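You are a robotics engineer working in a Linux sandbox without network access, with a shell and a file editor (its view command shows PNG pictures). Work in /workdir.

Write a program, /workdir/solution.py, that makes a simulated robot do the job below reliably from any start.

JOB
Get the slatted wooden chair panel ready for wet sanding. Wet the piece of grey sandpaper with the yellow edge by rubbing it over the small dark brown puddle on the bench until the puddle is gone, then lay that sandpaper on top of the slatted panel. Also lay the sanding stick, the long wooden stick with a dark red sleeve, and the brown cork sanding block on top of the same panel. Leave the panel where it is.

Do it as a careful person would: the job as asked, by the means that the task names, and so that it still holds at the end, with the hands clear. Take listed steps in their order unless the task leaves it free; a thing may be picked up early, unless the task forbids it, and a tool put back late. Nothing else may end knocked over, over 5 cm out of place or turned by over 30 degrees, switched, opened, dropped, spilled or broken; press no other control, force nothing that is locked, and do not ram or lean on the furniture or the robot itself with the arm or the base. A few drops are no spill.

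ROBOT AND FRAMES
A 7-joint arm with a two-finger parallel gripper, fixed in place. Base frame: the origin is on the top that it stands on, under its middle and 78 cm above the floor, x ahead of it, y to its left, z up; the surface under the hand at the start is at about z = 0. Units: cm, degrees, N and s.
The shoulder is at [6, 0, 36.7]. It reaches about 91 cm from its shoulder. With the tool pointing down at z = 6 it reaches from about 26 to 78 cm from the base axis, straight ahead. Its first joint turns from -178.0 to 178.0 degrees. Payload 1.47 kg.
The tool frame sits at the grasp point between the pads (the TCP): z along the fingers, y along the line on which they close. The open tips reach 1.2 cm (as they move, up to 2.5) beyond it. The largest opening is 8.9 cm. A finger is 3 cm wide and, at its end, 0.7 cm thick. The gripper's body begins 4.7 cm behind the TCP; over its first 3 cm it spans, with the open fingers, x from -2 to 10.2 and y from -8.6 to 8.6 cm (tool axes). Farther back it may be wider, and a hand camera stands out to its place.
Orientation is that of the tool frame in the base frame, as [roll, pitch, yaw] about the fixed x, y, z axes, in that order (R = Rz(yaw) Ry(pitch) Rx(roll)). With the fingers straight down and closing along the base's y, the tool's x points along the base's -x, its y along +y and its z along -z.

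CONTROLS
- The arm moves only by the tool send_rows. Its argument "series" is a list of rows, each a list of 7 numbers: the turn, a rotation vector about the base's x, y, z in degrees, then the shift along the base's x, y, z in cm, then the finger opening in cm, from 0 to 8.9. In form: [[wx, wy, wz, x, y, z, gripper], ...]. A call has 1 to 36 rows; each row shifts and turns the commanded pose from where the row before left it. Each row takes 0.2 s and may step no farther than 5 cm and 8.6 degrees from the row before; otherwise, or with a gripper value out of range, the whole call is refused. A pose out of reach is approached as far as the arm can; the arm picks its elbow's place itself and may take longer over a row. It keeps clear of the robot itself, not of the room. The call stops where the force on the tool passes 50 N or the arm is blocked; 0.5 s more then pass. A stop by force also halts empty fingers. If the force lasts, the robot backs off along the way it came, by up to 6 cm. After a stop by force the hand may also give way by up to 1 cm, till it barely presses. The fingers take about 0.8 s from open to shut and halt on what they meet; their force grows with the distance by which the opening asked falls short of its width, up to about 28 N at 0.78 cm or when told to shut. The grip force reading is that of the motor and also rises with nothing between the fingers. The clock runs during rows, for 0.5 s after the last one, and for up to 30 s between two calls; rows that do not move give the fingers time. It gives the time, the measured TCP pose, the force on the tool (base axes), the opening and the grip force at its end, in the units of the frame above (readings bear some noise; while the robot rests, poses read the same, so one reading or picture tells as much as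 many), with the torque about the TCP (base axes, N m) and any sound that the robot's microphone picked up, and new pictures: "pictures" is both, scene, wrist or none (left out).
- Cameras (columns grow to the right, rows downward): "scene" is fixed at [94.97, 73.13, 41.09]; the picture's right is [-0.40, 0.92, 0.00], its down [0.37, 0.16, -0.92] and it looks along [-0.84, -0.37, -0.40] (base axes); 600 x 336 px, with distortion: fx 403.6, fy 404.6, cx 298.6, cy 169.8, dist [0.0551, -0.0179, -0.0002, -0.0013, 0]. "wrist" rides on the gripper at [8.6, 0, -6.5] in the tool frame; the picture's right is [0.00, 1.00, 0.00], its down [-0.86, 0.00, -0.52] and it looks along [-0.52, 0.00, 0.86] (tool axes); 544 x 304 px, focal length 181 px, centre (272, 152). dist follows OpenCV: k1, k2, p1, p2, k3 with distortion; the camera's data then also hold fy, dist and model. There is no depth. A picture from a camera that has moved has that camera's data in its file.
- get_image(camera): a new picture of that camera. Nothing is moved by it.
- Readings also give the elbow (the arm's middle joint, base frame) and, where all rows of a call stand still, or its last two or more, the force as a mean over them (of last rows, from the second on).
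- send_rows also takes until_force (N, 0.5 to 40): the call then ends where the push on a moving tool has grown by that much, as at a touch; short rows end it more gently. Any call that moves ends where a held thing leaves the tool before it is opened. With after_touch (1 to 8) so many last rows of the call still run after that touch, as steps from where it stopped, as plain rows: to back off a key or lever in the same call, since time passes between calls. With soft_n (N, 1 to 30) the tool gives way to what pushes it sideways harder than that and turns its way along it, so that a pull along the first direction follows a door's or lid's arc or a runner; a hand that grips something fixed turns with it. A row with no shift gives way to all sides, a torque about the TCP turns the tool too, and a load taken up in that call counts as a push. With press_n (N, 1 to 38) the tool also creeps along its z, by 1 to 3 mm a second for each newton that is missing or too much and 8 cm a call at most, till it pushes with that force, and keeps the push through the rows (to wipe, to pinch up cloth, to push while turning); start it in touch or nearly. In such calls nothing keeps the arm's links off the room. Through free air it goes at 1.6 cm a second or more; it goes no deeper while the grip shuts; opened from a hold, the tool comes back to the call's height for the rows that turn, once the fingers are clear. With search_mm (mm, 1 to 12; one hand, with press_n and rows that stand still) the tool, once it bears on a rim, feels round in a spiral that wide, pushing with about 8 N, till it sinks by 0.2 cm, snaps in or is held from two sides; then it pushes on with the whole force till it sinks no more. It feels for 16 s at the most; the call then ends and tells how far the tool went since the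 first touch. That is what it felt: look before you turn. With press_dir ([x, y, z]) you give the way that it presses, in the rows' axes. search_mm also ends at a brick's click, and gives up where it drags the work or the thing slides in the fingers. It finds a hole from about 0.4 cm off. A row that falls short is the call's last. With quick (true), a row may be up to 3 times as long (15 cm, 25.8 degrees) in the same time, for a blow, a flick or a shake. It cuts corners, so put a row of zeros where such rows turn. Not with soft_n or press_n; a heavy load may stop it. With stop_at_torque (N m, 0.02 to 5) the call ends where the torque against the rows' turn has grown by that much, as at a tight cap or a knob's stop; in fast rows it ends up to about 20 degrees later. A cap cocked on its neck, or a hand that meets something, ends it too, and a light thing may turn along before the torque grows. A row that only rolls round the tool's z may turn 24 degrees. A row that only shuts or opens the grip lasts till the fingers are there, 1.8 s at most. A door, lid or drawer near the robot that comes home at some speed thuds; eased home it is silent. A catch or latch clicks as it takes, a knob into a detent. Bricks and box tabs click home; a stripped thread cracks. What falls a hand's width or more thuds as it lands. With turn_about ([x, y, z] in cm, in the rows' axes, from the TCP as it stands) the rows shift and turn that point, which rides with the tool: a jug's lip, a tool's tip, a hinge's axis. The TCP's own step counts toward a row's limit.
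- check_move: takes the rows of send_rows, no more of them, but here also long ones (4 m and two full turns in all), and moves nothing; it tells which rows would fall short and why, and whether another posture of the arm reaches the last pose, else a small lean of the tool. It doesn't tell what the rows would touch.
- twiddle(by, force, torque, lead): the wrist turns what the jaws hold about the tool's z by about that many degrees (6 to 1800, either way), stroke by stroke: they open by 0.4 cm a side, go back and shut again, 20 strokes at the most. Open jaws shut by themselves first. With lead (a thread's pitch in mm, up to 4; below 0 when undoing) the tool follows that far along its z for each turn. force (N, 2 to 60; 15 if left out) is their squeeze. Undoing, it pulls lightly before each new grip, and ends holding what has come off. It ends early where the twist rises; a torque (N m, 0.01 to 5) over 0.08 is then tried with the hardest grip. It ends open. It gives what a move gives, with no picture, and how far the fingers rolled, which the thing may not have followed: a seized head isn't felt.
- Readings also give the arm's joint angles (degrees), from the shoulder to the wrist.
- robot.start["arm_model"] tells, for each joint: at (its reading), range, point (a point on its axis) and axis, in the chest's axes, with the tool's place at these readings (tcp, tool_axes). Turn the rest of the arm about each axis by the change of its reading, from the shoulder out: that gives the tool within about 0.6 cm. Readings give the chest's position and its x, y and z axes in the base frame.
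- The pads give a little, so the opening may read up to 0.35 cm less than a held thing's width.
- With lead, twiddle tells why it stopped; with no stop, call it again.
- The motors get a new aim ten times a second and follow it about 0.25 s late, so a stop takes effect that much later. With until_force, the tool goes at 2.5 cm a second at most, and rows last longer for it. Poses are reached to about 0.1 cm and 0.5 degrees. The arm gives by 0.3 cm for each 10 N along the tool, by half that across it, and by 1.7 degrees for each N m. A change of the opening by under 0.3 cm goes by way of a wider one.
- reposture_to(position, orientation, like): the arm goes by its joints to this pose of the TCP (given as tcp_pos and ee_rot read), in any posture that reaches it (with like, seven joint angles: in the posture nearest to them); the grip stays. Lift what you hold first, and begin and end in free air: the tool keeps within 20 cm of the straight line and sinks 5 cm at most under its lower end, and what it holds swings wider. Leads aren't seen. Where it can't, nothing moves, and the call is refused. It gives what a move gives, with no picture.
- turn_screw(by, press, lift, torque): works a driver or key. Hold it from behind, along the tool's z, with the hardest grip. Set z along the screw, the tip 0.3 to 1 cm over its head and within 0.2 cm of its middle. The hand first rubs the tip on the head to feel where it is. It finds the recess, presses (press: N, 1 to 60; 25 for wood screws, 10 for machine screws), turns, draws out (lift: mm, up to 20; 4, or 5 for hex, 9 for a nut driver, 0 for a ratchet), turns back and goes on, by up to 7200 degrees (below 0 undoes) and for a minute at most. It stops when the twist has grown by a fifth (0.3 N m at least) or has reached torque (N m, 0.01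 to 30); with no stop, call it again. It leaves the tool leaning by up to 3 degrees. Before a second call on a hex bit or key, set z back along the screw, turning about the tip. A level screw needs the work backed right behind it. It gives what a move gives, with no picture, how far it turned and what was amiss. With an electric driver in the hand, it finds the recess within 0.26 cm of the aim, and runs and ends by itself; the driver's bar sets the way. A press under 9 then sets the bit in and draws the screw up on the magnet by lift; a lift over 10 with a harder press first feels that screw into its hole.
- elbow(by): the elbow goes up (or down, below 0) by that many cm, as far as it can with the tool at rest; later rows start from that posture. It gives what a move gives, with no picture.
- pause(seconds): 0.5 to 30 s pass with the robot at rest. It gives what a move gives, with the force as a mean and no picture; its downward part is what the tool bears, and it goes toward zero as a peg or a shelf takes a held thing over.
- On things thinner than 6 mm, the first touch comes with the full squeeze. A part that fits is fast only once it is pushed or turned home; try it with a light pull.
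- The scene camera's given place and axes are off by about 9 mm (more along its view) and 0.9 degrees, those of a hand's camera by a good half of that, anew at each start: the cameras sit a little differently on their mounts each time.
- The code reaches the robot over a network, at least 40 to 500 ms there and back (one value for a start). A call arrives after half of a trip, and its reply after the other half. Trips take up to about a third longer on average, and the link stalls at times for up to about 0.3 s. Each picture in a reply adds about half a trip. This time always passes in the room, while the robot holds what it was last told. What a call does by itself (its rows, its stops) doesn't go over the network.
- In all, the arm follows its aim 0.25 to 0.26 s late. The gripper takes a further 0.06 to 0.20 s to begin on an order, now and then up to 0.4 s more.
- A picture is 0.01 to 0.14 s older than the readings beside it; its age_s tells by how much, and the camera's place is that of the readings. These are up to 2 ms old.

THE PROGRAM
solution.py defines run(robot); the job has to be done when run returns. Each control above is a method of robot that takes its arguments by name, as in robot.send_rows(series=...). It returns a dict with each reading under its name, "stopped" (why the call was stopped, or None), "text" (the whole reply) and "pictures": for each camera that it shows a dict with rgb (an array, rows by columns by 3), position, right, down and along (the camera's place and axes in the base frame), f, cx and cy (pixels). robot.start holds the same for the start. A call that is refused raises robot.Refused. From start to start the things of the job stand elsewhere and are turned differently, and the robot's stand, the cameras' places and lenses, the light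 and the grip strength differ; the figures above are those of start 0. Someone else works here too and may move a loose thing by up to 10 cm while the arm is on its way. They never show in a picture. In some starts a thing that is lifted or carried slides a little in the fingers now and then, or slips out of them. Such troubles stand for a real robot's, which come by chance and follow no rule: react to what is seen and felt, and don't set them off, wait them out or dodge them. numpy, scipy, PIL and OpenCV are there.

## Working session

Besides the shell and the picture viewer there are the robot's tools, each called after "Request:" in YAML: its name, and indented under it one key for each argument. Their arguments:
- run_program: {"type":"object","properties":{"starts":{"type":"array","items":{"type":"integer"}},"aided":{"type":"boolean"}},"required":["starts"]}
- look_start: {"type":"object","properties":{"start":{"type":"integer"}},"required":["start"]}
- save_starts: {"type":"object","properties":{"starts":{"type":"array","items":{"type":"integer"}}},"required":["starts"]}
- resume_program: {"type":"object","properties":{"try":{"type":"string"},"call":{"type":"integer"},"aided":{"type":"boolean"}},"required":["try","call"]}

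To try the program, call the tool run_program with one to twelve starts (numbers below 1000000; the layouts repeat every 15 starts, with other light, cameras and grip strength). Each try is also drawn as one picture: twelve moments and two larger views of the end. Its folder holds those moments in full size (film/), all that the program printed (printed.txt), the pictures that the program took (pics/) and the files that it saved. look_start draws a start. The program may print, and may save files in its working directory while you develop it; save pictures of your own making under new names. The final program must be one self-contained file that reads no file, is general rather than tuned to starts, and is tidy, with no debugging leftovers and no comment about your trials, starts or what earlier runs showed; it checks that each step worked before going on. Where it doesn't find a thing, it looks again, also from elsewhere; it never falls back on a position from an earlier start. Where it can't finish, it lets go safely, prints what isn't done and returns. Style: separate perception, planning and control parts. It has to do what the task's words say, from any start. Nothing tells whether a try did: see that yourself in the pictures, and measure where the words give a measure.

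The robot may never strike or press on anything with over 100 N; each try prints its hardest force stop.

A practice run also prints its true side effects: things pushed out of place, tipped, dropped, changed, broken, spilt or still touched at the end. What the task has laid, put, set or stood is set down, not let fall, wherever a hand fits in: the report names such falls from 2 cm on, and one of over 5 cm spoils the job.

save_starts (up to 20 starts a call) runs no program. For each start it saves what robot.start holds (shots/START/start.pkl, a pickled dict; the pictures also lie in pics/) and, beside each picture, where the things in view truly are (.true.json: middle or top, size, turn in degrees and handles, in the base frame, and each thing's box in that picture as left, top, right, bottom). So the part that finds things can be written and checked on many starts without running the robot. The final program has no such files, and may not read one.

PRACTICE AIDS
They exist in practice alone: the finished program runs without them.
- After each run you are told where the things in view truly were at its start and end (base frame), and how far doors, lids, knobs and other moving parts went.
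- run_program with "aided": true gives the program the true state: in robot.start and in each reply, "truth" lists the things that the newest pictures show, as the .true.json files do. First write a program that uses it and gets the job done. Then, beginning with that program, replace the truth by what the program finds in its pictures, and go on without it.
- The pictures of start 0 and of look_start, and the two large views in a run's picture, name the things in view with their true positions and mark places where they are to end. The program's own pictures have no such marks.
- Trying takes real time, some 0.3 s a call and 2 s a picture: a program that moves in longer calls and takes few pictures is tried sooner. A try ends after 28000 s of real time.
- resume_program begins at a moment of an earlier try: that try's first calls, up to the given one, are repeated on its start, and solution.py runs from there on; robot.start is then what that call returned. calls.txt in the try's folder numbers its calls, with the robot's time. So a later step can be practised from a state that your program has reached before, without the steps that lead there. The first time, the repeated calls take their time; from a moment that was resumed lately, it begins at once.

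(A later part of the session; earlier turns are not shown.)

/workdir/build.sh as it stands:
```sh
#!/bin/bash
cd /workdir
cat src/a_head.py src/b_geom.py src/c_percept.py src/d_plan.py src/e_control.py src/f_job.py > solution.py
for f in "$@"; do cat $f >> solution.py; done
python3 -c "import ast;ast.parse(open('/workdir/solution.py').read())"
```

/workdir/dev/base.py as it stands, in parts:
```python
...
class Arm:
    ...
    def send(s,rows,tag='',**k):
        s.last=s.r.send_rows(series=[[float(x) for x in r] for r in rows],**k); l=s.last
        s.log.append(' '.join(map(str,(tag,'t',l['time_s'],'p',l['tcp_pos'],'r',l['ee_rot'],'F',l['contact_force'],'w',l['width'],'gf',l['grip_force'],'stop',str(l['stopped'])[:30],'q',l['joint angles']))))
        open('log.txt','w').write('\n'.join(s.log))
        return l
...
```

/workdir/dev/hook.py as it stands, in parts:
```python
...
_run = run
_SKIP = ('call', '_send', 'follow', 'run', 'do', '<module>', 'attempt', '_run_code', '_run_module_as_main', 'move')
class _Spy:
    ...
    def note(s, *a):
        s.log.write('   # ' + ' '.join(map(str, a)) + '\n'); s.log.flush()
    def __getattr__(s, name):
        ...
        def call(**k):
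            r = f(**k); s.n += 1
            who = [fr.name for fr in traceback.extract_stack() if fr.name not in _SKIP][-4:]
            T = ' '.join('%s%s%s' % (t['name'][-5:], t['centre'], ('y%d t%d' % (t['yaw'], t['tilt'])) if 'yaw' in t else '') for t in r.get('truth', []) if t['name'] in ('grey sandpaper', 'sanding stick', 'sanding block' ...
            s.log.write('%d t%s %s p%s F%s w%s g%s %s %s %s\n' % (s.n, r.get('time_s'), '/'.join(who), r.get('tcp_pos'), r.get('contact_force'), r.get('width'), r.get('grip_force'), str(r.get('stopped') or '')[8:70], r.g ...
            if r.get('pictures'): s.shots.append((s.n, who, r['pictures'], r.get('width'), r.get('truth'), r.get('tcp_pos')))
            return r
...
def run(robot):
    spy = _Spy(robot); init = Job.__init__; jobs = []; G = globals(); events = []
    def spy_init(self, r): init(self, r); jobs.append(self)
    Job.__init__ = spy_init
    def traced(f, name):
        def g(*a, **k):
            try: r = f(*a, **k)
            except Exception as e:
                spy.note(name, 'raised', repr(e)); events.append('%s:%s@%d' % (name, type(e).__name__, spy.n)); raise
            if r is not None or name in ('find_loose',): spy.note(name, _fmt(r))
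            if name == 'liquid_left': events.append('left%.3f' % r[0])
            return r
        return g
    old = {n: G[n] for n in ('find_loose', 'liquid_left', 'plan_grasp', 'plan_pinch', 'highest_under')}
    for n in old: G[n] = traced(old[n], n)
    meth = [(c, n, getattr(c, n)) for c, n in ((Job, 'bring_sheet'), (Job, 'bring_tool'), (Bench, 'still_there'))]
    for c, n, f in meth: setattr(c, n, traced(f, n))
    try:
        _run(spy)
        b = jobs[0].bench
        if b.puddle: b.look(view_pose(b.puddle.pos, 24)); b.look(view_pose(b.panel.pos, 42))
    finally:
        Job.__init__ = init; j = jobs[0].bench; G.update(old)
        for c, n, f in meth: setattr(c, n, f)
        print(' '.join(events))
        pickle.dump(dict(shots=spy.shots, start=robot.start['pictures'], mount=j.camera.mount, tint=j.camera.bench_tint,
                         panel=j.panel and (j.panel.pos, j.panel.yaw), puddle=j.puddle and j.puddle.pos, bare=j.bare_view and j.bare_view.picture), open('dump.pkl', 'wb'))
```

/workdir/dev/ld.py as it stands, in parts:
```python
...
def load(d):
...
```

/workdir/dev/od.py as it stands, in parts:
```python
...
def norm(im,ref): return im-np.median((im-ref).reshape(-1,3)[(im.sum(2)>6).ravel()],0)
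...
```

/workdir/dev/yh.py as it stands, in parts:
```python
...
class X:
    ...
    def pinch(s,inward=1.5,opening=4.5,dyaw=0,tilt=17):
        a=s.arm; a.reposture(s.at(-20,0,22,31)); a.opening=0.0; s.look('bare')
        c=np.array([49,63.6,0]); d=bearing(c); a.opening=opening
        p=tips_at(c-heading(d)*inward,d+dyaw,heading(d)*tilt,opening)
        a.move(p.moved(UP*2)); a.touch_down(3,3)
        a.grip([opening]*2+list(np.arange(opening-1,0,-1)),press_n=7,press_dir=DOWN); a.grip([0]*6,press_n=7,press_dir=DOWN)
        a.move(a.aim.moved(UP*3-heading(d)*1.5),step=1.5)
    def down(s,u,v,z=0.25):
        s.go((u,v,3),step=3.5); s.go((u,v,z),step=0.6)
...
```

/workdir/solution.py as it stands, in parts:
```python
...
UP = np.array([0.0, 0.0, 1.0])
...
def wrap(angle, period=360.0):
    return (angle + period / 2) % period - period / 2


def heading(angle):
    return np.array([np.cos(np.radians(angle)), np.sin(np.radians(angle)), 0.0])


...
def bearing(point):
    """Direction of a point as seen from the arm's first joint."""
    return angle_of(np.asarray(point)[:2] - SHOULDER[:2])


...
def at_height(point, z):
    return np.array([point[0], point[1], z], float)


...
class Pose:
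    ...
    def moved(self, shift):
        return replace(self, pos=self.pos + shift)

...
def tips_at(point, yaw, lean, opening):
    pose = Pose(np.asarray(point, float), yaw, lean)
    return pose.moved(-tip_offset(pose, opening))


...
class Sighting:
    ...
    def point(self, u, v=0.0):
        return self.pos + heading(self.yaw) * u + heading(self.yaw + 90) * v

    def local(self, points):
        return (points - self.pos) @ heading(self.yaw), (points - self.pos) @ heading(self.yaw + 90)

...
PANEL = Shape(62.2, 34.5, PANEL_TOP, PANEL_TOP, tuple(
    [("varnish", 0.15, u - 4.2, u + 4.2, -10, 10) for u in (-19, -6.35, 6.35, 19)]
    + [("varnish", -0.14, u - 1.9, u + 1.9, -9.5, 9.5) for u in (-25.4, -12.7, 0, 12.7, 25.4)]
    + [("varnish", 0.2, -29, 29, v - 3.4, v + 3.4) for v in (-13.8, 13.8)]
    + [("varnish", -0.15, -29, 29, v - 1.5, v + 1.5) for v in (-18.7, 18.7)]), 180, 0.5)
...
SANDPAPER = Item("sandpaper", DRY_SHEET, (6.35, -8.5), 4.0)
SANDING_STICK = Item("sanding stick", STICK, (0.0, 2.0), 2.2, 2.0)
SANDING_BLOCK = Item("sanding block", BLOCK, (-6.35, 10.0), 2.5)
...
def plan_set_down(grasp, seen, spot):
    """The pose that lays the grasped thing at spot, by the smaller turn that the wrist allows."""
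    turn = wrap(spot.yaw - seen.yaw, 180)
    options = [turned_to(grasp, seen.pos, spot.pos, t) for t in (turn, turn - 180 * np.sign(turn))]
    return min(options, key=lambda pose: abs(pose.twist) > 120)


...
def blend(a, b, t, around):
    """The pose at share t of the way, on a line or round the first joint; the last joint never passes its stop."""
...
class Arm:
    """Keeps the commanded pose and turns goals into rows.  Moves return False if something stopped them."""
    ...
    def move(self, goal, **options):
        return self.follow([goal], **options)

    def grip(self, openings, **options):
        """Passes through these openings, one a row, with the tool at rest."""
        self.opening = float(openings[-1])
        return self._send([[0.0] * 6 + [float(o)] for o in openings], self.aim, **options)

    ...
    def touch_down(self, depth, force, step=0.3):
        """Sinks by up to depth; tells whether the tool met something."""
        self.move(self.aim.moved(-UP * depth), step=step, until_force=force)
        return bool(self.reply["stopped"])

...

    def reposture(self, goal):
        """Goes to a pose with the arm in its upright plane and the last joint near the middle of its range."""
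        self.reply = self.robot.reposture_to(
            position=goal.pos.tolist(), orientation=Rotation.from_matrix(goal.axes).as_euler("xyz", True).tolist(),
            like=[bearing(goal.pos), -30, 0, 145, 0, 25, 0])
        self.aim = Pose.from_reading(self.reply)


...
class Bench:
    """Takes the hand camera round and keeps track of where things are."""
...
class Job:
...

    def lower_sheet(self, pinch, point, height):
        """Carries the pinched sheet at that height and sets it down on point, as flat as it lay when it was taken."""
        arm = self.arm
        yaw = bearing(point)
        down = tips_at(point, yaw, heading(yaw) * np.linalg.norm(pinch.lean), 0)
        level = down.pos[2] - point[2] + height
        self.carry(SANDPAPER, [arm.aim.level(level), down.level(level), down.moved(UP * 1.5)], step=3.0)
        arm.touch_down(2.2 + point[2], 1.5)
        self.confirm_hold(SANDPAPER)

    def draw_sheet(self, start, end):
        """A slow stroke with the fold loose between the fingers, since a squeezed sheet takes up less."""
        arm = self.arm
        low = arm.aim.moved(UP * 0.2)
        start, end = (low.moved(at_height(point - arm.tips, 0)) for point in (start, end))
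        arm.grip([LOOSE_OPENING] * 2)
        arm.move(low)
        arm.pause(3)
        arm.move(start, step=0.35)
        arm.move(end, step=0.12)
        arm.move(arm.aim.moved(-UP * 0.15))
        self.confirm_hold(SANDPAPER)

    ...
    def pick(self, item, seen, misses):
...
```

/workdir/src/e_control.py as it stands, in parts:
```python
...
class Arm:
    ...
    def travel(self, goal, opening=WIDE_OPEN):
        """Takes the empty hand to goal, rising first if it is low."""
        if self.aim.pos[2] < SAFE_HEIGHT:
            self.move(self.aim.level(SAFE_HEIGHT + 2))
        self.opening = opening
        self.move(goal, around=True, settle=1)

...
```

```bash
cd /workdir && cat > dev/faults.py <<'E'


_run2 = run
_FAULT = {-8: 'midwipe', -146: 'midwipe', 117: 'edge', -100: 'edge', -46: 'lost', 154: 'onstick', -122: 'onstick', 69: 'blockedge', -94: 'midwipe', 96: 'onstick', -119: 'stop', 170: 'noposture'}
def run(robot):
    yaw = [t['yaw'] for t in robot.start['truth'] if t['name'] == 'sanding block'][0]
    fault = _FAULT[min(_FAULT, key=lambda k: abs(wrap(k - yaw)))]; print('FAULT', fault)
    todo = [1]; saved = []
    def patch(c, n, f): saved.append((c, n, getattr(c, n))); setattr(c, n, f)
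    if fault == 'midwipe':
        old = Job.draw_sheet
        def f(self, start, end):
            if todo:
                todo.pop(); arm = self.arm
                arm.grip([3.0] * 5); arm.move(arm.aim.moved(UP * 4)); arm.grip([0.0] * 3); raise Slipped
            return old(self, start, end)
        patch(Job, 'draw_sheet', f)
    if fault in ('edge', 'blockedge'):
        old = Job.bring_tool
        def f(self, item, seen, spot, misses):
            if todo and item is (SANDING_STICK if fault == 'edge' else SANDING_BLOCK):
                todo.pop(); p = self.bench.panel
                side = np.sign(p.local(seen.pos)[1])
                spot = replace(spot, pos=at_height(p.point(0, side * (PANEL.width / 2 + item.shape.width / 2 + 2.2)), 0))
                arm = self.arm; grasp = self.pick(item, seen, misses); down = plan_set_down(grasp, seen, spot)
                arm.move(grasp.moved(UP * 4)); arm.move(down.moved(UP * 4)); arm.touch_down(4.5, 4)
                arm.grip([item.shape.width + 1.0] * 3); arm.move(arm.aim.moved(UP * 6))
                arm.travel(down.moved(UP * 6 + heading(p.yaw + 90) * side * (item.shape.width / 2 + 2.5)), 0.0)
                arm.move(arm.aim.moved(-UP * 5.0), step=1)
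                arm.move(arm.aim.moved(-heading(p.yaw + 90) * side * 4.5), step=0.3, until_force=4)
                arm.move(arm.aim.moved(heading(p.yaw + 90) * side * 1), step=0.3)
                raise Slipped
            return old(self, item, seen, spot, misses)
        patch(Job, 'bring_tool', f)
    if fault == 'lost':
        old = Bench.survey
        def f(self):
            old(self); self.seen.pop(SANDPAPER); self.seen[SANDING_BLOCK] = replace(self.seen[SANDING_BLOCK], pos=np.array([50., -30, 0]))
        patch(Bench, 'survey', f)
    if fault == 'onstick':
        old = Job.lower_sheet
        def f(self, pinch, point, height):
            if todo and point[2] > 1:
                todo.pop(); arm = self.arm
                goal = self.bench.seen[SANDING_STICK].point(0); goal = goal + heading(bearing(goal)) * 4; yaw = bearing(goal)
                arm.move(tips_at(at_height(goal, height), yaw, heading(yaw) * np.linalg.norm(pinch.lean), 0), step=3)
                arm.grip([3.0] * 5); arm.grip([0.0] * 3); raise Slipped
            return old(self, pinch, point, height)
        patch(Job, 'lower_sheet', f)
    if fault == 'stop':
        old = Arm.follow
        def f(self, goals, step=4.0, **k):
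            if todo and step == 2.5:
                todo.pop(); old(self, [blend(self.aim, goals[-1], 0.3, False)], step); return False
            return old(self, goals, step, **k)
        patch(Arm, 'follow', f)
    if fault == 'noposture':
        patch(Arm, 'reposture', lambda self, goal: self.travel(goal))
    try: _run2(robot)
    finally:
        for c, n, f in saved: setattr(c, n, f)
E
python3 - <<'E'
p='/workdir/dev/hook.py'; s=open(p).read()
s=s.replace("    try:\n        _run(spy)","""    send = Arm._send
    def noted_send(self, rows, goal, **o):
        r = send(self, rows, goal, **o); e = np.array(self.reply['tcp_pos']) - goal.pos
        if r and 'press_n' not in o and np.linalg.norm(e) > 0.3: spy.note('off', e.round(2))
        return r
    Arm._send = noted_send; meth.append((Arm, '_send', send))
    try:
        _run(spy)""")
s=s.replace("'attempt', ","'attempt', 'noted_send', 'g', ")
open(p,'w').write(s)
E
./build.sh dev/hook.py dev/faults.py; python3 -m pyflakes solution.py 2>/dev/null | head
```

```text
(no output)
```

Request:
run_program:
  starts: [0,1,2,3,4,5,6,7,8,9,10,12]
  aided: true

```text
start 0: the program ran to its end; ended at 353 s after 127 calls; force stops 0; side effects: none; picture: runs/028_start0/film.png
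truly, at the start (base frame, cm): grey sandpaper middle [49.0, 63.6, 0.2], its own corners [[51.4, 70.0, 0.4], [44.2, 67.3, 0.2], [46.9, 57.9, 1.1], [54.2, 59.6, 0.0]], 100% lying open; slatted chair panel middle [10.0, 45.8, 1.4], turned 92.0 degrees; sanding stick middle [35.3, 51.8, 1.4], turned -82.0 degrees; sanding block middle [39.9, 16.6, 1.5], turned -8.0 degrees
truly, at the end (base frame, cm): grey sandpaper middle [1.5, 52.0, 3.6], its own corners [[0.7, 58.2, 4.8], [-2.1, 51.6, 3.3], [3.2, 46.3, 3.3], [5.5, 53.6, 2.8]], 64% lying open; slatted chair panel middle [10.0, 45.8, 1.4], turned 92.0 degrees; sanding stick middle [12.1, 46.0, 4.1], turned -88.0 degrees; sanding block middle [20.7, 40.0, 4.2], turned 92.0 degrees
FAULT midwipe
Done.
bring_sheet:Slipped@33 left0.075 left0.051

start 1: the program ran to its end; ended at 327 s after 127 calls; force stops 0; side effects: none; picture: runs/028_start1/film.png
truly, at the start (base frame, cm): grey sandpaper middle [49.0, 63.6, 0.2], its own corners [[51.4, 70.0, 0.4], [44.2, 67.3, 0.2], [46.9, 57.9, 1.1], [54.2, 59.6, 0.0]], 100% lying open; slatted chair panel middle [10.0, 45.8, 1.4], turned 92.0 degrees; sanding stick middle [36.2, 50.7, 1.4], turned -80.0 degrees; sanding block middle [39.0, 19.6, 1.5], turned -146.0 degrees
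truly, at the end (base frame, cm): grey sandpaper middle [1.7, 50.9, 3.5], its own corners [[-0.4, 57.1, 3.9], [-2.0, 49.9, 2.7], [2.9, 45.1, 3.9], [6.3, 51.5, 2.7]], 64% lying open; slatted chair panel middle [10.0, 45.8, 1.4], turned 92.0 degrees; sanding stick middle [12.2, 46.3, 4.1], turned -88.0 degrees; sanding block middle [20.2, 39.9, 4.2], turned -88.0 degrees
FAULT midwipe
Done.
bring_sheet:Slipped@33 left0.078 left0.081

start 2: the program ran to its end; ended at 334 s after 156 calls; force stops 0; side effects: none; picture: runs/028_start2/film.png
truly, at the start (base frame, cm): grey sandpaper middle [54.0, 63.6, 0.2], its own corners [[56.4, 70.0, 0.4], [49.2, 67.3, 0.2], [51.9, 57.9, 1.1], [59.2, 59.6, 0.0]], 100% lying open; slatted chair panel middle [15.0, 45.8, 1.4], turned 92.0 degrees; sanding stick middle [37.9, 56.2, 1.4], turned 87.0 degrees; sanding block middle [41.8, 24.1, 1.5], turned 117.0 degrees
truly, at the end (base frame, cm): grey sandpaper middle [7.5, 53.5, 3.8], its own corners [[4.7, 59.4, 2.7], [3.7, 51.8, 2.7], [8.6, 48.0, 5.2], [12.6, 53.7, 2.7]], 74% lying open; slatted chair panel middle [15.0, 45.8, 1.4], turned 92.0 degrees; sanding stick middle [17.5, 45.1, 4.1], turned 92.0 degrees; sanding block middle [25.4, 39.8, 4.2], turned 92.0 degrees
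FAULT edge
Done.
left0.021 bring_tool:Slipped@69 bring_tool:Missed@76 bring_tool:Missed@83 bring_tool:Missed@90 bring_tool:Missed@97 bring_tool:Missed@104 bring_tool:Missed@111

start 3: the program ran to its end; ended at 355 s after 144 calls; force stops 0; side effects: none; picture: runs/028_start3/film.png
truly, at the start (base frame, cm): grey sandpaper middle [54.0, 63.6, 0.2], its own corners [[56.4, 70.0, 0.4], [49.2, 67.3, 0.2], [51.9, 57.9, 1.1], [59.2, 59.6, 0.0]], 100% lying open; slatted chair panel middle [15.0, 45.8, 1.4], turned 92.0 degrees; sanding stick middle [40.5, 48.0, 1.4], turned 93.0 degrees; sanding block middle [42.4, 16.9, 1.5], turned -100.0 degrees
truly, at the end (base frame, cm): grey sandpaper middle [5.1, 53.8, 4.1], its own corners [[4.4, 60.4, 3.3], [1.0, 53.5, 2.7], [4.5, 48.2, 5.5], [9.6, 52.6, 2.7]], 69% lying open; slatted chair panel middle [15.0, 45.8, 1.4], turned 92.0 degrees; sanding stick middle [17.4, 45.2, 4.1], turned 93.0 degrees; sanding block middle [25.5, 39.9, 4.2], turned -88.0 degrees
FAULT edge
Done.
left0.013 bring_tool:Slipped@71 bring_tool:Missed@78 bring_tool:Missed@85 bring_tool:Missed@92 bring_tool:Missed@99

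start 4: the program ran to its end; ended at 357 s after 149 calls; force stops 0; side effects: none; picture: runs/028_start4/film.png
truly, at the start (base frame, cm): grey sandpaper middle [59.0, 63.6, 0.2], its own corners [[61.4, 70.0, 0.4], [54.2, 67.3, 0.2], [56.9, 57.9, 1.1], [64.2, 59.6, 0.0]], 100% lying open; slatted chair panel middle [20.0, 45.8, 1.4], turned 92.0 degrees; sanding stick middle [46.2, 50.7, 1.4], turned -80.0 degrees; sanding block middle [49.0, 23.3, 1.5], turned -46.0 degrees
truly, at the end (base frame, cm): grey sandpaper middle [11.0, 52.7, 3.3], its own corners [[8.8, 59.0, 3.8], [6.3, 51.8, 2.8], [10.6, 47.4, 3.5], [16.5, 51.8, 2.7]], 85% lying open; slatted chair panel middle [20.0, 45.8, 1.4], turned 92.0 degrees; sanding stick middle [22.0, 46.3, 4.1], turned -88.0 degrees; sanding block middle [29.9, 39.4, 4.2], turned 91.0 degrees
FAULT lost
Done.
left0.026

start 5: the program ran to its end; ended at 252 s after 109 calls; force stops 0; side effects: none; picture: runs/028_start5/film.png
truly, at the start (base frame, cm): grey sandpaper middle [59.0, 63.6, 0.2], its own corners [[61.4, 70.0, 0.4], [54.2, 67.3, 0.2], [56.9, 57.9, 1.1], [64.2, 59.6, 0.0]], 100% lying open; slatted chair panel middle [20.0, 45.8, 1.4], turned 92.0 degrees; sanding stick middle [48.5, 53.3, 1.4], turned 101.0 degrees; sanding block middle [52.9, 24.0, 1.5], turned 154.0 degrees
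truly, at the end (base frame, cm): grey sandpaper middle [12.9, 55.3, 3.5], its own corners [[9.5, 60.9, 2.7], [9.1, 53.2, 2.7], [13.7, 50.0, 3.7], [18.4, 55.8, 2.7]], 81% lying open; slatted chair panel middle [20.0, 45.8, 1.4], turned 92.0 degrees; sanding stick middle [22.3, 45.1, 4.1], turned 92.0 degrees; sanding block middle [30.2, 39.9, 4.2], turned -88.0 degrees
FAULT onstick
Done.
left0.019 bring_sheet:Slipped@47

start 6: the program ran to its end; ended at 267 s after 110 calls; force stops 0; side effects: none; picture: runs/028_start6/film.png
truly, at the start (base frame, cm): grey sandpaper middle [54.0, 63.6, 0.2], its own corners [[56.4, 70.0, 0.4], [49.2, 67.3, 0.2], [51.9, 57.9, 1.1], [59.2, 59.6, 0.0]], 100% lying open; slatted chair panel middle [15.0, 45.8, 1.4], turned 92.0 degrees; sanding stick middle [41.0, 48.1, 1.4], turned 100.0 degrees; sanding block middle [40.3, 21.0, 1.5], turned -122.0 degrees
truly, at the end (base frame, cm): grey sandpaper middle [7.4, 54.6, 4.0], its own corners [[4.7, 60.6, 3.3], [3.8, 52.9, 2.7], [8.4, 49.2, 5.3], [12.2, 54.4, 2.7]], 66% lying open; slatted chair panel middle [15.0, 45.8, 1.4], turned 92.0 degrees; sanding stick middle [17.2, 45.0, 4.1], turned 92.0 degrees; sanding block middle [25.4, 39.8, 4.2], turned -89.0 degrees
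FAULT onstick
Done.
left0.034 bring_sheet:Slipped@48

start 7: the program ran to its end; ended at 255 s after 104 calls; force stops 0; side effects: none; picture: runs/028_start7/film.png
truly, at the start (base frame, cm): grey sandpaper middle [49.0, 63.6, 0.2], its own corners [[51.4, 70.0, 0.4], [44.2, 67.3, 0.2], [46.9, 57.9, 1.1], [54.2, 59.6, 0.0]], 100% lying open; slatted chair panel middle [10.0, 45.8, 1.4], turned 92.0 degrees; sanding stick middle [33.6, 50.9, 1.4], turned -85.0 degrees; sanding block middle [42.7, 24.6, 1.5], turned 69.0 degrees
truly, at the end (base frame, cm): grey sandpaper middle [2.4, 53.8, 3.8], its own corners [[-0.4, 59.6, 2.7], [-1.3, 52.0, 2.7], [3.5, 48.3, 5.2], [7.6, 54.1, 2.7]], 79% lying open; slatted chair panel middle [10.0, 45.8, 1.4], turned 92.0 degrees; sanding stick middle [12.2, 46.2, 4.1], turned -88.0 degrees; sanding block middle [20.4, 39.9, 4.2], turned 92.0 degrees
FAULT blockedge
Done.
left0.048 bring_tool:Missed@73

start 8: the program ran to its end; ended at 286 s after 115 calls; force stops 0; side effects: none; picture: runs/028_start8/film.png
truly, at the start (base frame, cm): grey sandpaper middle [62.0, 28.0, 0.2], its own corners [[68.2, 30.9, 0.4], [61.2, 34.1, 0.2], [56.4, 25.5, 1.1], [62.8, 21.5, 0.0]], 100% lying open; slatted chair panel middle [21.7, 43.0, 1.4], turned 47.0 degrees; sanding stick middle [48.5, 28.5, 1.4], turned 51.0 degrees; sanding block middle [24.5, 8.0, 1.5], turned -94.0 degrees; crumpled sandpaper scrap middle [58.3, -0.4, 0.4], its own corners [[59.9, 0.0, 0.1], [57.7, 1.1, 0.0], [56.6, -0.9, 0.0], [59.1, -1.8, 0.1]], 100% lying open; crumpled paper scrap middle [63.6, 0.9, 0.6], its own corners [[65.8, 3.4, 0.3], [61.9, 4.2, 0.4], [61.4, -2.0, 0.0], [66.0, -2.4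, 0.1]], 100% lying open
truly, at the end (base frame, cm): grey sandpaper middle [22.0, 56.7, 4.1], its own corners [[22.2, 63.1, 4.4], [17.8, 57.1, 2.7], [22.9, 54.0, 7.4], [25.9, 54.9, 2.0]], 57% lying open; slatted chair panel middle [21.7, 43.0, 1.4], turned 47.0 degrees; sanding stick middle [23.1, 41.2, 4.1], turned 47.0 degrees; sanding block middle [25.0, 31.4, 4.2], turned -133.0 degrees
FAULT midwipe
Done.
bring_sheet:Slipped@38 left0.031

start 9: the program ran to its end; ended at 277 s after 109 calls; force stops 0; side effects: none; picture: runs/028_start9/film.png
truly, at the start (base frame, cm): grey sandpaper middle [54.0, 63.6, 0.2], its own corners [[56.4, 70.0, 0.4], [49.2, 67.3, 0.2], [51.9, 57.9, 1.1], [59.2, 59.6, 0.0]], 100% lying open; slatted chair panel middle [15.0, 45.8, 1.4], turned 92.0 degrees; sanding stick middle [41.2, 50.7, 1.4], turned -80.0 degrees; sanding block middle [38.8, 19.3, 1.5], turned 96.0 degrees
truly, at the end (base frame, cm): grey sandpaper middle [7.8, 51.8, 3.5], its own corners [[5.2, 57.2, 4.4], [6.7, 51.2, 4.4], [8.7, 46.2, 3.4], [12.2, 52.9, 2.7]], 58% lying open; slatted chair panel middle [15.0, 45.8, 1.4], turned 92.0 degrees; sanding stick middle [17.2, 46.4, 4.1], turned -88.0 degrees; sanding block middle [25.7, 39.8, 4.2], turned 91.0 degrees
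FAULT onstick
Done.
left0.009 bring_sheet:Slipped@46

start 10: the program ran to its end; ended at 285 s after 108 calls; force stops 0; side effects: none; picture: runs/028_start10/film.png
truly, at the start (base frame, cm): grey sandpaper middle [49.0, 63.6, 0.2], its own corners [[51.4, 70.0, 0.4], [44.2, 67.3, 0.2], [46.9, 57.9, 1.1], [54.2, 59.6, 0.0]], 100% lying open; slatted chair panel middle [10.0, 45.8, 1.4], turned 92.0 degrees; sanding stick middle [32.0, 47.1, 1.4], turned -92.0 degrees; sanding block middle [43.1, 20.0, 1.5], turned -119.0 degrees
truly, at the end (base frame, cm): grey sandpaper middle [1.9, 53.5, 3.5], its own corners [[-1.2, 59.3, 4.1], [-2.2, 51.8, 2.7], [3.9, 47.9, 3.5], [7.0, 54.7, 2.7]], 81% lying open; slatted chair panel middle [10.0, 45.8, 1.4], turned 92.0 degrees; sanding stick middle [12.2, 46.6, 4.1], turned -88.0 degrees; sanding block middle [20.4, 39.9, 4.2], turned -88.0 degrees
FAULT stop
Done.
left0.037 bring_tool:Slipped@64

start 12: the program ran to its end; ended at 258 s after 104 calls; force stops 0; side effects: none; picture: runs/028_start12/film.png
truly, at the start (base frame, cm): grey sandpaper middle [54.0, 63.6, 0.2], its own corners [[56.4, 70.0, 0.4], [49.2, 67.3, 0.2], [51.9, 57.9, 1.1], [59.2, 59.6, 0.0]], 100% lying open; slatted chair panel middle [15.0, 45.8, 1.4], turned 92.0 degrees; sanding stick middle [41.2, 50.7, 1.4], turned -80.0 degrees; sanding block middle [46.0, 21.2, 1.5], turned 170.0 degrees
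truly, at the end (base frame, cm): grey sandpaper middle [8.1, 53.4, 3.8], its own corners [[5.6, 59.5, 3.3], [4.4, 51.9, 2.7], [9.1, 47.8, 4.5], [13.3, 53.9, 2.7]], 75% lying open; slatted chair panel middle [15.0, 45.8, 1.4], turned 92.0 degrees; sanding stick middle [17.1, 46.2, 4.1], turned -87.0 degrees; sanding block middle [25.2, 40.0, 4.2], turned -88.0 degrees
FAULT noposture
Done.
left0.011 bring_tool:Missed@73
```

```bash
cd /workdir && grep -c "# off" runs/028_*/log.txt | tr '\n' ' '; grep -B1 "# off" runs/028_start12/log.txt | cut -c1-120 | head -40; sed -n '/^69 /,/^120 /p' runs/028_start2/log.txt | cut -c1-210 | sed 's/paper\[[^]]*\]//; s/block\[.*//' 
```

```text
runs/028_start0/log.txt:35 runs/028_start1/log.txt:22 runs/028_start10/log.txt:1 runs/028_start12/log.txt:11 runs/028_start2/log.txt:27 runs/028_start3/log.txt:5 runs/028_start4/log.txt:14 runs/028_start5/log.txt:15 runs/028_start6/log.txt:4 runs/028_start7/log.txt:16 runs/028_start8/log.txt:13 runs/028_start9/log.txt:5 8 t18.1 survey/look/travel p[29.91, 34.54, 38.2] F[0.3, 0.2, 0.0] w8.91 g0.0   
   # off [-0.18  0.14  0.2 ]
--
12 t51.9 find_puddle/locate/look/travel p[49.08, 57.43, 18.36] F[-0.4, -0.3, -0.4] w8.91 g0.0   
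   # off [-0.12  0.28  0.36]
13 t53.6 find_puddle/locate/look/grip p[49.19, 57.37, 18.34] F[-0.6, 0.7, -0.7] w8.91 g0.0   paper[54.0, 63.6, 0.2] stic
   # off [-0.01  0.22  0.34]
--
14 t55.1 bring/find_puddle/look/travel p[49.0, 57.31, 20.22] F[-0.5, -0.1, 0.1] w8.91 g0.1   
   # off [-0.04  0.24  0.22]
15 t56.0 bring/find_puddle/look/grip p[49.0, 57.32, 20.23] F[-0.2, -0.4, 0.2] w8.91 g0.1   paper[54.0, 63.6, 0.2] stick[
   # off [-0.04  0.25  0.23]
16 t57.9 bring/find_puddle/look/travel p[51.46, 46.61, 14.34] F[-0.7, -0.1, -0.3] w8.91 g0.0   
   # off [-0.21  0.09  0.34]
17 t58.7 bring/find_puddle/look/grip p[51.45, 46.66, 14.35] F[0.9, 0.4, -0.8] w8.91 g0.1   paper[54.0, 63.6, 0.2] stick[
   # off [-0.22  0.14  0.35]
--
27 t81.0 bring/bring_sheet/pinch_sheet p[52.41, 61.6, 5.26] F[0.0, 0.1, 0.4] w0.16 g28.1   
   # off [-0.17 -0.3  -0.7 ]
--
39 t132.9 bring/bring_sheet/wipe_puddle/draw_sheet p[63.64, 45.64, 3.24] F[0.1, -0.1, 0.1] w0.93 g0.0   
   # off [-0.64  0.52  0.1 ]
--
53 t165.8 bring/locate/look/grip p[36.69, 43.85, 17.76] F[0.4, 0.0, -0.5] w8.89 g0.0   paper[8.1, 53.4, 3.8] stick[41.2,
   # off [-0.18 -0.04 -0.24]
--
103 t257.1 look/travel p[14.22, 42.7, 32.8] F[-0.1, 0.5, 0.3] w8.85 g0.2   
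   # off [-0.18 -0.08 -0.25]
69 t182.7 bring/f p[36.82, 48.47, 3.83] F[0.1, -0.4, -1.1] w0.04 g21.0   
   # bring_tool raised Slipped()
70 t183.9 bring/locate/look/travel p[36.88, 48.49, 12.78] F[-0.7, 0.3, -0.4] w0.04 g20.4   
71 t185.8 bring/locate/look/travel p[32.64, 41.59, 17.98] F[0.6, -0.2, -0.2] w8.87 g0.1   
72 t186.6 bring/locate/look/grip p[32.65, 41.59, 17.89] F[0.2, 0.1, -1.1] w8.87 g0.1    stick[33.7, 45.6, 1.4]y92 t29 
   # find_loose L37 [33.7 46.2  0. ] y92 s0.64
   # plan_grasp pose[33.6 48.2  2.9] y92 l0 0.0
73 t190.5 f/bring_tool/pick/travel p[33.47, 48.07, 11.92] F[0.8, -0.2, 0.3] w4.57 g0.0   
74 t191.3 pick/still_there/look/grip p[33.48, 48.02, 11.89] F[0.2, 0.0, -0.2] w4.57 g0.0    stick[33.7, 45.6, 1.4]y92 t29 
   # still_there True
75 t192.9 bring/f/bring_tool/pick p[33.57, 48.13, 7.36] F[-0.1, 0.6, 0.5] w4.57 g0.0   
76 t194.8 f/bring_tool/pick/touch_down p[33.71, 48.13, 5.03] F[-0.1, -0.2, 0.5] w4.57 g0.0 in row 6: the force on the tool changed by as much as was aske  
   # bring_tool raised Missed()
77 t195.9 bring/locate/look/travel p[33.71, 48.18, 13.18] F[0.2, -0.5, 0.6] w4.57 g0.0   
78 t197.8 bring/locate/look/travel p[29.77, 39.44, 17.93] F[0.4, 1.0, 0.3] w8.87 g0.0   
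79 t198.6 bring/locate/look/grip p[29.8, 39.47, 17.95] F[1.1, 0.5, 1.1] w8.87 g0.2    stick[33.7, 45.6, 1.4]y92 t29 
   # find_loose L37 [33.7 46.2  0. ] y92 s0.64
   # plan_grasp pose[33.6 49.2  2.9] y92 l0 0.0
80 t202.2 bring_tool/pick/draw_clear/travel p[33.66, 46.03, 11.08] F[0.5, -1.0, 0.6] w0.0 g23.1   
81 t203.1 f/bring_tool/pick/draw_clear p[33.85, 46.05, 7.14] F[-0.7, 0.6, 0.3] w0.0 g22.4   
82 t205.5 bring_tool/pick/draw_clear/touch_down p[33.67, 46.21, 5.2] F[0.4, -0.3, -0.3] w0.0 g22.2 in row 9: the force on the tool changed by as much as was aske  
83 t207.7 f/bring_tool/pick/draw_clear p[36.67, 46.25, 4.34] F[1.1, 0.6, 1.0] w0.0 g22.3   
   # bring_tool raised Missed()
84 t208.9 bring/locate/look/travel p[36.66, 46.08, 12.82] F[0.6, -0.2, -0.1] w0.0 g22.8   
85 t210.5 bring/locate/look/travel p[29.72, 39.56, 17.96] F[0.4, 0.8, 0.8] w8.9 g0.1   
86 t211.2 bring/locate/look/grip p[29.74, 39.59, 17.95] F[0.0, 0.0, 0.8] w8.9 g0.1    stick[34.4, 45.7, 1.4]y91 t0 
   # find_loose L37 [34.2 46.5  0. ] y91 s0.78
   # plan_grasp pose[34.2 47.5  2.9] y91 l0 0.0
87 t215.7 f/bring_tool/pick/travel p[34.21, 47.52, 11.87] F[0.0, -0.3, 0.5] w4.57 g0.0   
88 t216.4 pick/still_there/look/grip p[34.2, 47.49, 11.87] F[1.1, -0.7, 0.2] w4.57 g0.1    stick[34.4, 45.7, 1.4]y91 t0 
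   # still_there True
89 t218.4 bring/f/bring_tool/pick p[34.14, 47.56, 7.27] F[0.2, 0.1, -0.1] w4.57 g0.1   
90 t220.3 f/bring_tool/pick/touch_down p[34.0, 47.51, 5.05] F[-0.9, 0.4, 1.4] w4.57 g0.5 in row 6: the force on the tool changed by as much as was aske  
   # bring_tool raised Missed()
91 t221.4 bring/locate/look/travel p[34.08, 47.25, 13.1] F[-0.4, -0.3, -1.0] w4.57 g0.1   
92 t223.3 bring/locate/look/travel p[30.4, 39.7, 18.12] F[0.3, 0.3, -0.1] w8.9 g0.0   
93 t224.1 bring/locate/look/grip p[30.4, 39.69, 18.12] F[0.2, 0.8, 0.0] w8.9 g0.1    stick[34.4, 45.7, 1.4]y91 t0 
   # find_loose L37 [34.4 46.5  0. ] y91 s0.80
   # plan_grasp pose[34.3 48.5  2.9] y91 l0 0.0
94 t227.9 bring_tool/pick/draw_clear/travel p[34.42, 46.37, 11.32] F[-0.3, -0.4, -0.4] w0.0 g22.4   
95 t228.8 f/bring_tool/pick/draw_clear p[34.93, 46.35, 7.26] F[0.0, -0.1, -0.3] w0.0 g22.6   
   # off [ 0.55 -0.16  0.13]
96 t231.0 bring_tool/pick/draw_clear/touch_down p[34.62, 46.65, 5.17] F[0.6, -0.3, 0.5] w0.0 g22.8 in row 8: the force on the tool changed by as much as was aske  
97 t233.2 f/bring_tool/pick/draw_clear p[37.6, 46.65, 4.32] F[0.3, 1.6, -0.4] w0.0 g22.2   
   # bring_tool raised Missed()
98 t234.3 bring/locate/look/travel p[37.67, 46.94, 12.91] F[0.4, 1.0, 0.1] w0.0 g22.7   
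   # off [ 0.07  0.29 -0.09]
99 t236.0 bring/locate/look/travel p[30.17, 39.89, 17.94] F[-0.4, 0.1, -0.2] w8.9 g0.0   
100 t236.8 bring/locate/look/grip p[30.18, 39.91, 17.94] F[0.3, -0.4, 0.1] w8.9 g0.1    stick[35.1, 45.8, 1.4]y91 t29 
   # find_loose L37 [35.1 46.7  0. ] y91 s0.80
   # plan_grasp pose[35.  49.7  2.9] y91 l0 0.0
101 t241.1 f/bring_tool/pick/travel p[34.96, 49.51, 11.8] F[0.1, 0.8, 0.6] w4.58 g0.2   
102 t241.9 pick/still_there/look/grip p[34.95, 49.48, 11.81] F[-0.2, 0.7, 0.7] w4.58 g0.0    stick[35.1, 45.8, 1.4]y91 t29 
   # still_there True
103 t243.7 bring/f/bring_tool/pick p[34.98, 49.74, 7.35] F[-0.8, 0.3, -0.5] w4.58 g0.1   
104 t245.6 f/bring_tool/pick/touch_down p[34.94, 49.61, 5.03] F[-0.2, 0.8, 0.6] w4.58 g0.2 in row 7: the force on the tool changed by as much as was aske  
   # bring_tool raised Missed()
105 t246.7 bring/locate/look/travel p[34.95, 49.91, 13.24] F[0.0, 0.1, -0.3] w4.58 g0.1   
   # off [0.01 0.3  0.24]
106 t248.6 bring/locate/look/travel p[30.91, 40.05, 17.91] F[-0.1, -1.3, 0.1] w8.83 g0.0   
107 t249.4 bring/locate/look/grip p[30.93, 40.08, 17.9] F[-0.2, -0.2, 0.3] w8.83 g0.0    stick[35.1, 45.8, 1.4]y91 t29 
   # find_loose L37 [35.1 46.7  0. ] y91 s0.81
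   # plan_grasp pose[35.1 47.7  2.9] y91 l0 0.0
108 t253.3 bring_tool/pick/draw_clear/travel p[35.04, 46.78, 10.98] F[0.6, -0.7, -0.8] w0.02 g22.4   
109 t254.2 f/bring_tool/pick/draw_clear p[35.39, 46.81, 7.05] F[-0.2, -0.1, -0.9] w0.02 g22.4   
   # off [ 0.31  0.15 -0.08]
110 t256.3 bring_tool/pick/draw_clear/touch_down p[35.17, 46.64, 5.2] F[0.2, -0.8, 0.7] w0.02 g22.4 in row 8: the force on the tool changed by as much as was aske  
111 t258.5 f/bring_tool/pick/draw_clear p[38.08, 46.82, 4.56] F[-0.1, -0.2, 0.4] w0.02 g22.3   
   # bring_tool raised Missed()
112 t259.6 bring/locate/look/travel p[38.12, 46.75, 12.83] F[0.8, 0.5, 0.0] w0.02 g22.5   
113 t261.2 bring/locate/look/travel p[30.89, 39.87, 18.12] F[0.5, 0.3, 0.2] w8.87 g0.1   
114 t261.9 bring/locate/look/grip p[30.92, 39.91, 18.12] F[0.4, 0.1, 0.0] w8.87 g0.1    stick[35.9, 45.9, 1.4]y91 t59 
   # find_loose L37 [35.9 46.8  0. ] y91 s0.81
   # plan_grasp pose[36.3 48.8  2.9] y91 l0 0.951
115 t266.0 f/bring_tool/pick/travel p[36.32, 48.73, 11.81] F[-1.6, 0.4, 0.0] w4.56 g0.2   
116 t266.8 pick/still_there/look/grip p[36.31, 48.72, 11.82] F[0.3, 0.5, 1.2] w4.56 g0.0    stick[35.9, 45.9, 1.4]y91 t59 
   # still_there True
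117 t268.6 bring/f/bring_tool/pick p[36.2, 48.73, 7.42] F[-0.2, 0.8, -0.1] w4.56 g0.0   
118 t271.0 f/bring_tool/pick/touch_down p[36.28, 48.7, 2.95] F[-0.8, 0.3, -0.1] w4.56 g0.1   
119 t272.7 bring_tool/pick/squeeze/grip p[36.25, 48.71, 2.95] F[-0.1, 0.6, -0.1] w2.75 g27.5   
120 t273.9 bring_tool/pick/squeeze/grip p[36.26, 48.71, 2.95] F[0.1, -0.5, 0.9] w2.75 g27.9   
```

```bash
cd /workdir && python3 - <<'E'
import pickle,glob
for d in sorted(glob.glob('runs/027_*'))[:12]:
    D=pickle.load(open(d+'/dump.pkl','rb'))
    L=[]
    for s in D['shots']:
        for t in s[4] or []:
            if t['name']=='grey sandpaper': last=t; L.append(s[0])
    print(d,{k:v for k,v in last.items() if k not in('name','box','corners')})
print(last)
E
cat dev/yh.py | head -60
```

```text
runs/027_start31 {'centre': [1.0, 53.5, 3.8], 'top_z': 6.3, 'own_corners': [[-1.2, 59.7, 2.7], [-3.3, 52.3, 2.7], [2.1, 47.9, 5.6], [6.2, 53.4, 2.7]], 'lies_open': 0.78}
runs/027_start32 {'centre': [7.2, 53.8, 3.4], 'top_z': 5.3, 'own_corners': [[3.6, 59.3, 3.6], [3.5, 51.6, 2.7], [8.6, 48.3, 4.0], [12.4, 54.4, 2.7]], 'lies_open': 0.76}
runs/027_start33 {'centre': [6.7, 53.4, 3.7], 'top_z': 6.0, 'own_corners': [[3.6, 59.2, 2.7], [2.8, 51.6, 2.7], [7.6, 48.0, 5.0], [11.9, 53.4, 2.7]], 'lies_open': 0.77}
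runs/027_start35 {'centre': [11.3, 53.0, 3.6], 'top_z': 6.0, 'own_corners': [[8.6, 58.9, 2.7], [7.1, 51.4, 2.7], [11.1, 47.6, 4.2], [16.7, 52.4, 2.7]], 'lies_open': 0.8}
runs/027_start36 {'centre': [5.4, 53.4, 3.3], 'top_z': 5.3, 'own_corners': [[2.8, 59.3, 4.1], [1.0, 52.0, 3.0], [5.9, 47.9, 4.0], [10.7, 53.2, 2.7]], 'lies_open': 0.8}
runs/027_start37 {'centre': [2.5, 53.1, 3.4], 'top_z': 5.2, 'own_corners': [[-0.3, 59.1, 3.0], [-1.7, 51.5, 2.7], [4.3, 47.5, 4.1], [7.6, 53.9, 2.7]], 'lies_open': 0.78}
runs/027_start38 {'centre': [20.7, 55.2, 3.8], 'top_z': 5.2, 'own_corners': [[21.9, 61.6, 4.1], [16.4, 56.7, 2.7], [18.9, 49.8, 5.0], [25.0, 53.1, 2.7]], 'lies_open': 0.75}
runs/027_start39 {'centre': [5.4, 53.5, 3.9], 'top_z': 6.4, 'own_corners': [[3.9, 59.8, 2.7], [1.3, 52.6, 2.7], [5.4, 47.9, 5.4], [10.3, 52.5, 2.7]], 'lies_open': 0.73}
runs/027_start40 {'centre': [2.1, 53.5, 3.7], 'top_z': 6.4, 'own_corners': [[-1.0, 59.3, 2.7], [-1.8, 51.7, 2.7], [3.4, 48.1, 5.4], [7.2, 53.8, 2.7]], 'lies_open': 0.74}
runs/027_start41 {'centre': [2.4, 53.4, 3.8], 'top_z': 6.3, 'own_corners': [[-0.6, 59.2, 2.7], [-1.6, 51.6, 2.7], [4.0, 48.0, 5.3], [7.6, 53.8, 2.7]], 'lies_open': 0.77}
runs/027_start42 {'centre': [5.4, 54.0, 3.7], 'top_z': 6.1, 'own_corners': [[3.8, 60.4, 2.7], [1.0, 53.2, 2.7], [5.2, 48.5, 5.0], [10.4, 53.1, 2.7]], 'lies_open': 0.77}
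runs/027_start44 {'centre': [5.8, 53.8, 3.6], 'top_z': 6.1, 'own_corners': [[3.2, 59.9, 3.1], [1.6, 52.4, 2.7], [6.4, 48.4, 4.8], [11.2, 53.8, 2.7]], 'lies_open': 0.82}
{'name': 'grey sandpaper', 'centre': [5.8, 53.8, 3.6], 'corners': [[6.4, 48.4, 4.8], [11.2, 53.8, 2.7], [3.2, 59.9, 3.1], [1.6, 52.4, 2.7]], 'top_z': 6.1, 'own_corners': [[3.2, 59.9, 3.1], [1.6, 52.4, 2.7], [6.4, 48.4, 4.8], [11.2, 53.8, 2.7]], 'lies_open': 0.82}

import pickle, os, re
SITE=np.array([51.9,52.0,0.]); YAW=bearing(SITE); U=heading(YAW); V=heading(YAW+90); DOWN=[0,0,-1]
class X:
    def __init__(s,robot,tilt=17):
        s.robot=robot; s.arm=Arm(robot); s.shots=[]; s.tilt=tilt; s.z0=0.0
    def at(s,u,v,z,tilt=None,dyaw=0):
        return tips_at(SITE+U*u+V*v+UP*(z+s.z0),YAW+dyaw,U*(s.tilt if tilt is None else tilt),0)
    def go(s,*pts,step=0.35,**k):
        s.arm.follow([s.at(*p) for p in pts],step=step,**k)
    def shot(s,tag):
        s.arm.grip([s.arm.opening],pictures='wrist'); r=s.arm.reply
        s.shots.append((tag,r['pictures']['wrist'],r['width']))
        pickle.dump(s.shots,open('shots.pkl','wb'))
    def look(s,tag):
        a=s.arm; a.move(a.aim.moved(UP*4),step=1.5); z0=s.z0; s.z0=0; a.move(s.at(-20,0,22,31),settle=2); s.z0=z0; s.shot(tag)
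    def wait(s,t): s.arm.pause(t)
    def pinch(s,inward=1.5,opening=4.5,dyaw=0,tilt=17):
        a=s.arm; a.reposture(s.at(-20,0,22,31)); a.opening=0.0; s.look('bare')
        c=np.array([49,63.6,0]); d=bearing(c); a.opening=opening
        p=tips_at(c-heading(d)*inward,d+dyaw,heading(d)*tilt,opening)
        a.move(p.moved(UP*2)); a.touch_down(3,3)
        a.grip([opening]*2+list(np.arange(opening-1,0,-1)),press_n=7,press_dir=DOWN); a.grip([0]*6,press_n=7,press_dir=DOWN)
        a.move(a.aim.moved(UP*3-heading(d)*1.5),step=1.5)
    def down(s,u,v,z=0.25):
        s.go((u,v,3),step=3.5); s.go((u,v,z),step=0.6)
    def rub(s,pts,F,step=0.8):
        s.down(*pts[0],0.05); a=s.arm
        a.follow([a.aim.moved(U*(u-pts[0][0])+V*(v-pts[0][1])) for u,v in pts[1:]],step=step,press_n=F,press_dir=DOWN)
    def loose(s,pts,step=0.35,z=0.35,opening=1.0,wait=0):
        s.arm.grip([opening]*2); s.go((*pts[0],z))
        if wait: s.wait(wait)
        s.go(*[(u,v,z) for u,v in pts[1:]],step=step)
    def regrip(s,tag,rise=-0.15):
        a=s.arm; a.move(a.aim.moved(UP*rise)); a.grip([0]*3); s.look(tag)
def lanes(us,v,end=(0,0)):
    pts=[]
    for k,u in enumerate(us): pts+=[(u,v*(-1)**k),(u,-v*(-1)**k)]
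    return pts+[end]
def lanes_u(vs,u0,u1,end=(0,0)):
    pts=[]
    for k,v in enumerate(vs): pts+=[(u0,v),(u1,v)][::(-1)**k]
    return pts+[end]
def spiral(r0,r1,turns,c=(0,0)):
    ts=np.linspace(0,1,8*turns+1); return [(c[0]+(r0+(r1-r0)*t)*np.cos(2*np.pi*turns*t),c[1]+(r0+(r1-r0)*t)*np.sin(2*np.pi*turns*t)) for t in ts]
def run(robot):
    key=int(round(robot.start['pictures']['scene']['f']*1000))
    m=re.findall(r'start(\d+)',os.getcwd()); k=(int(m[0])//15) if m else key
    x=X(robot); f=VARIANTS[k%len(VARIANTS)]; open('variant.txt','w').write(f.__name__+' '+os.getcwd()); f(x)
```

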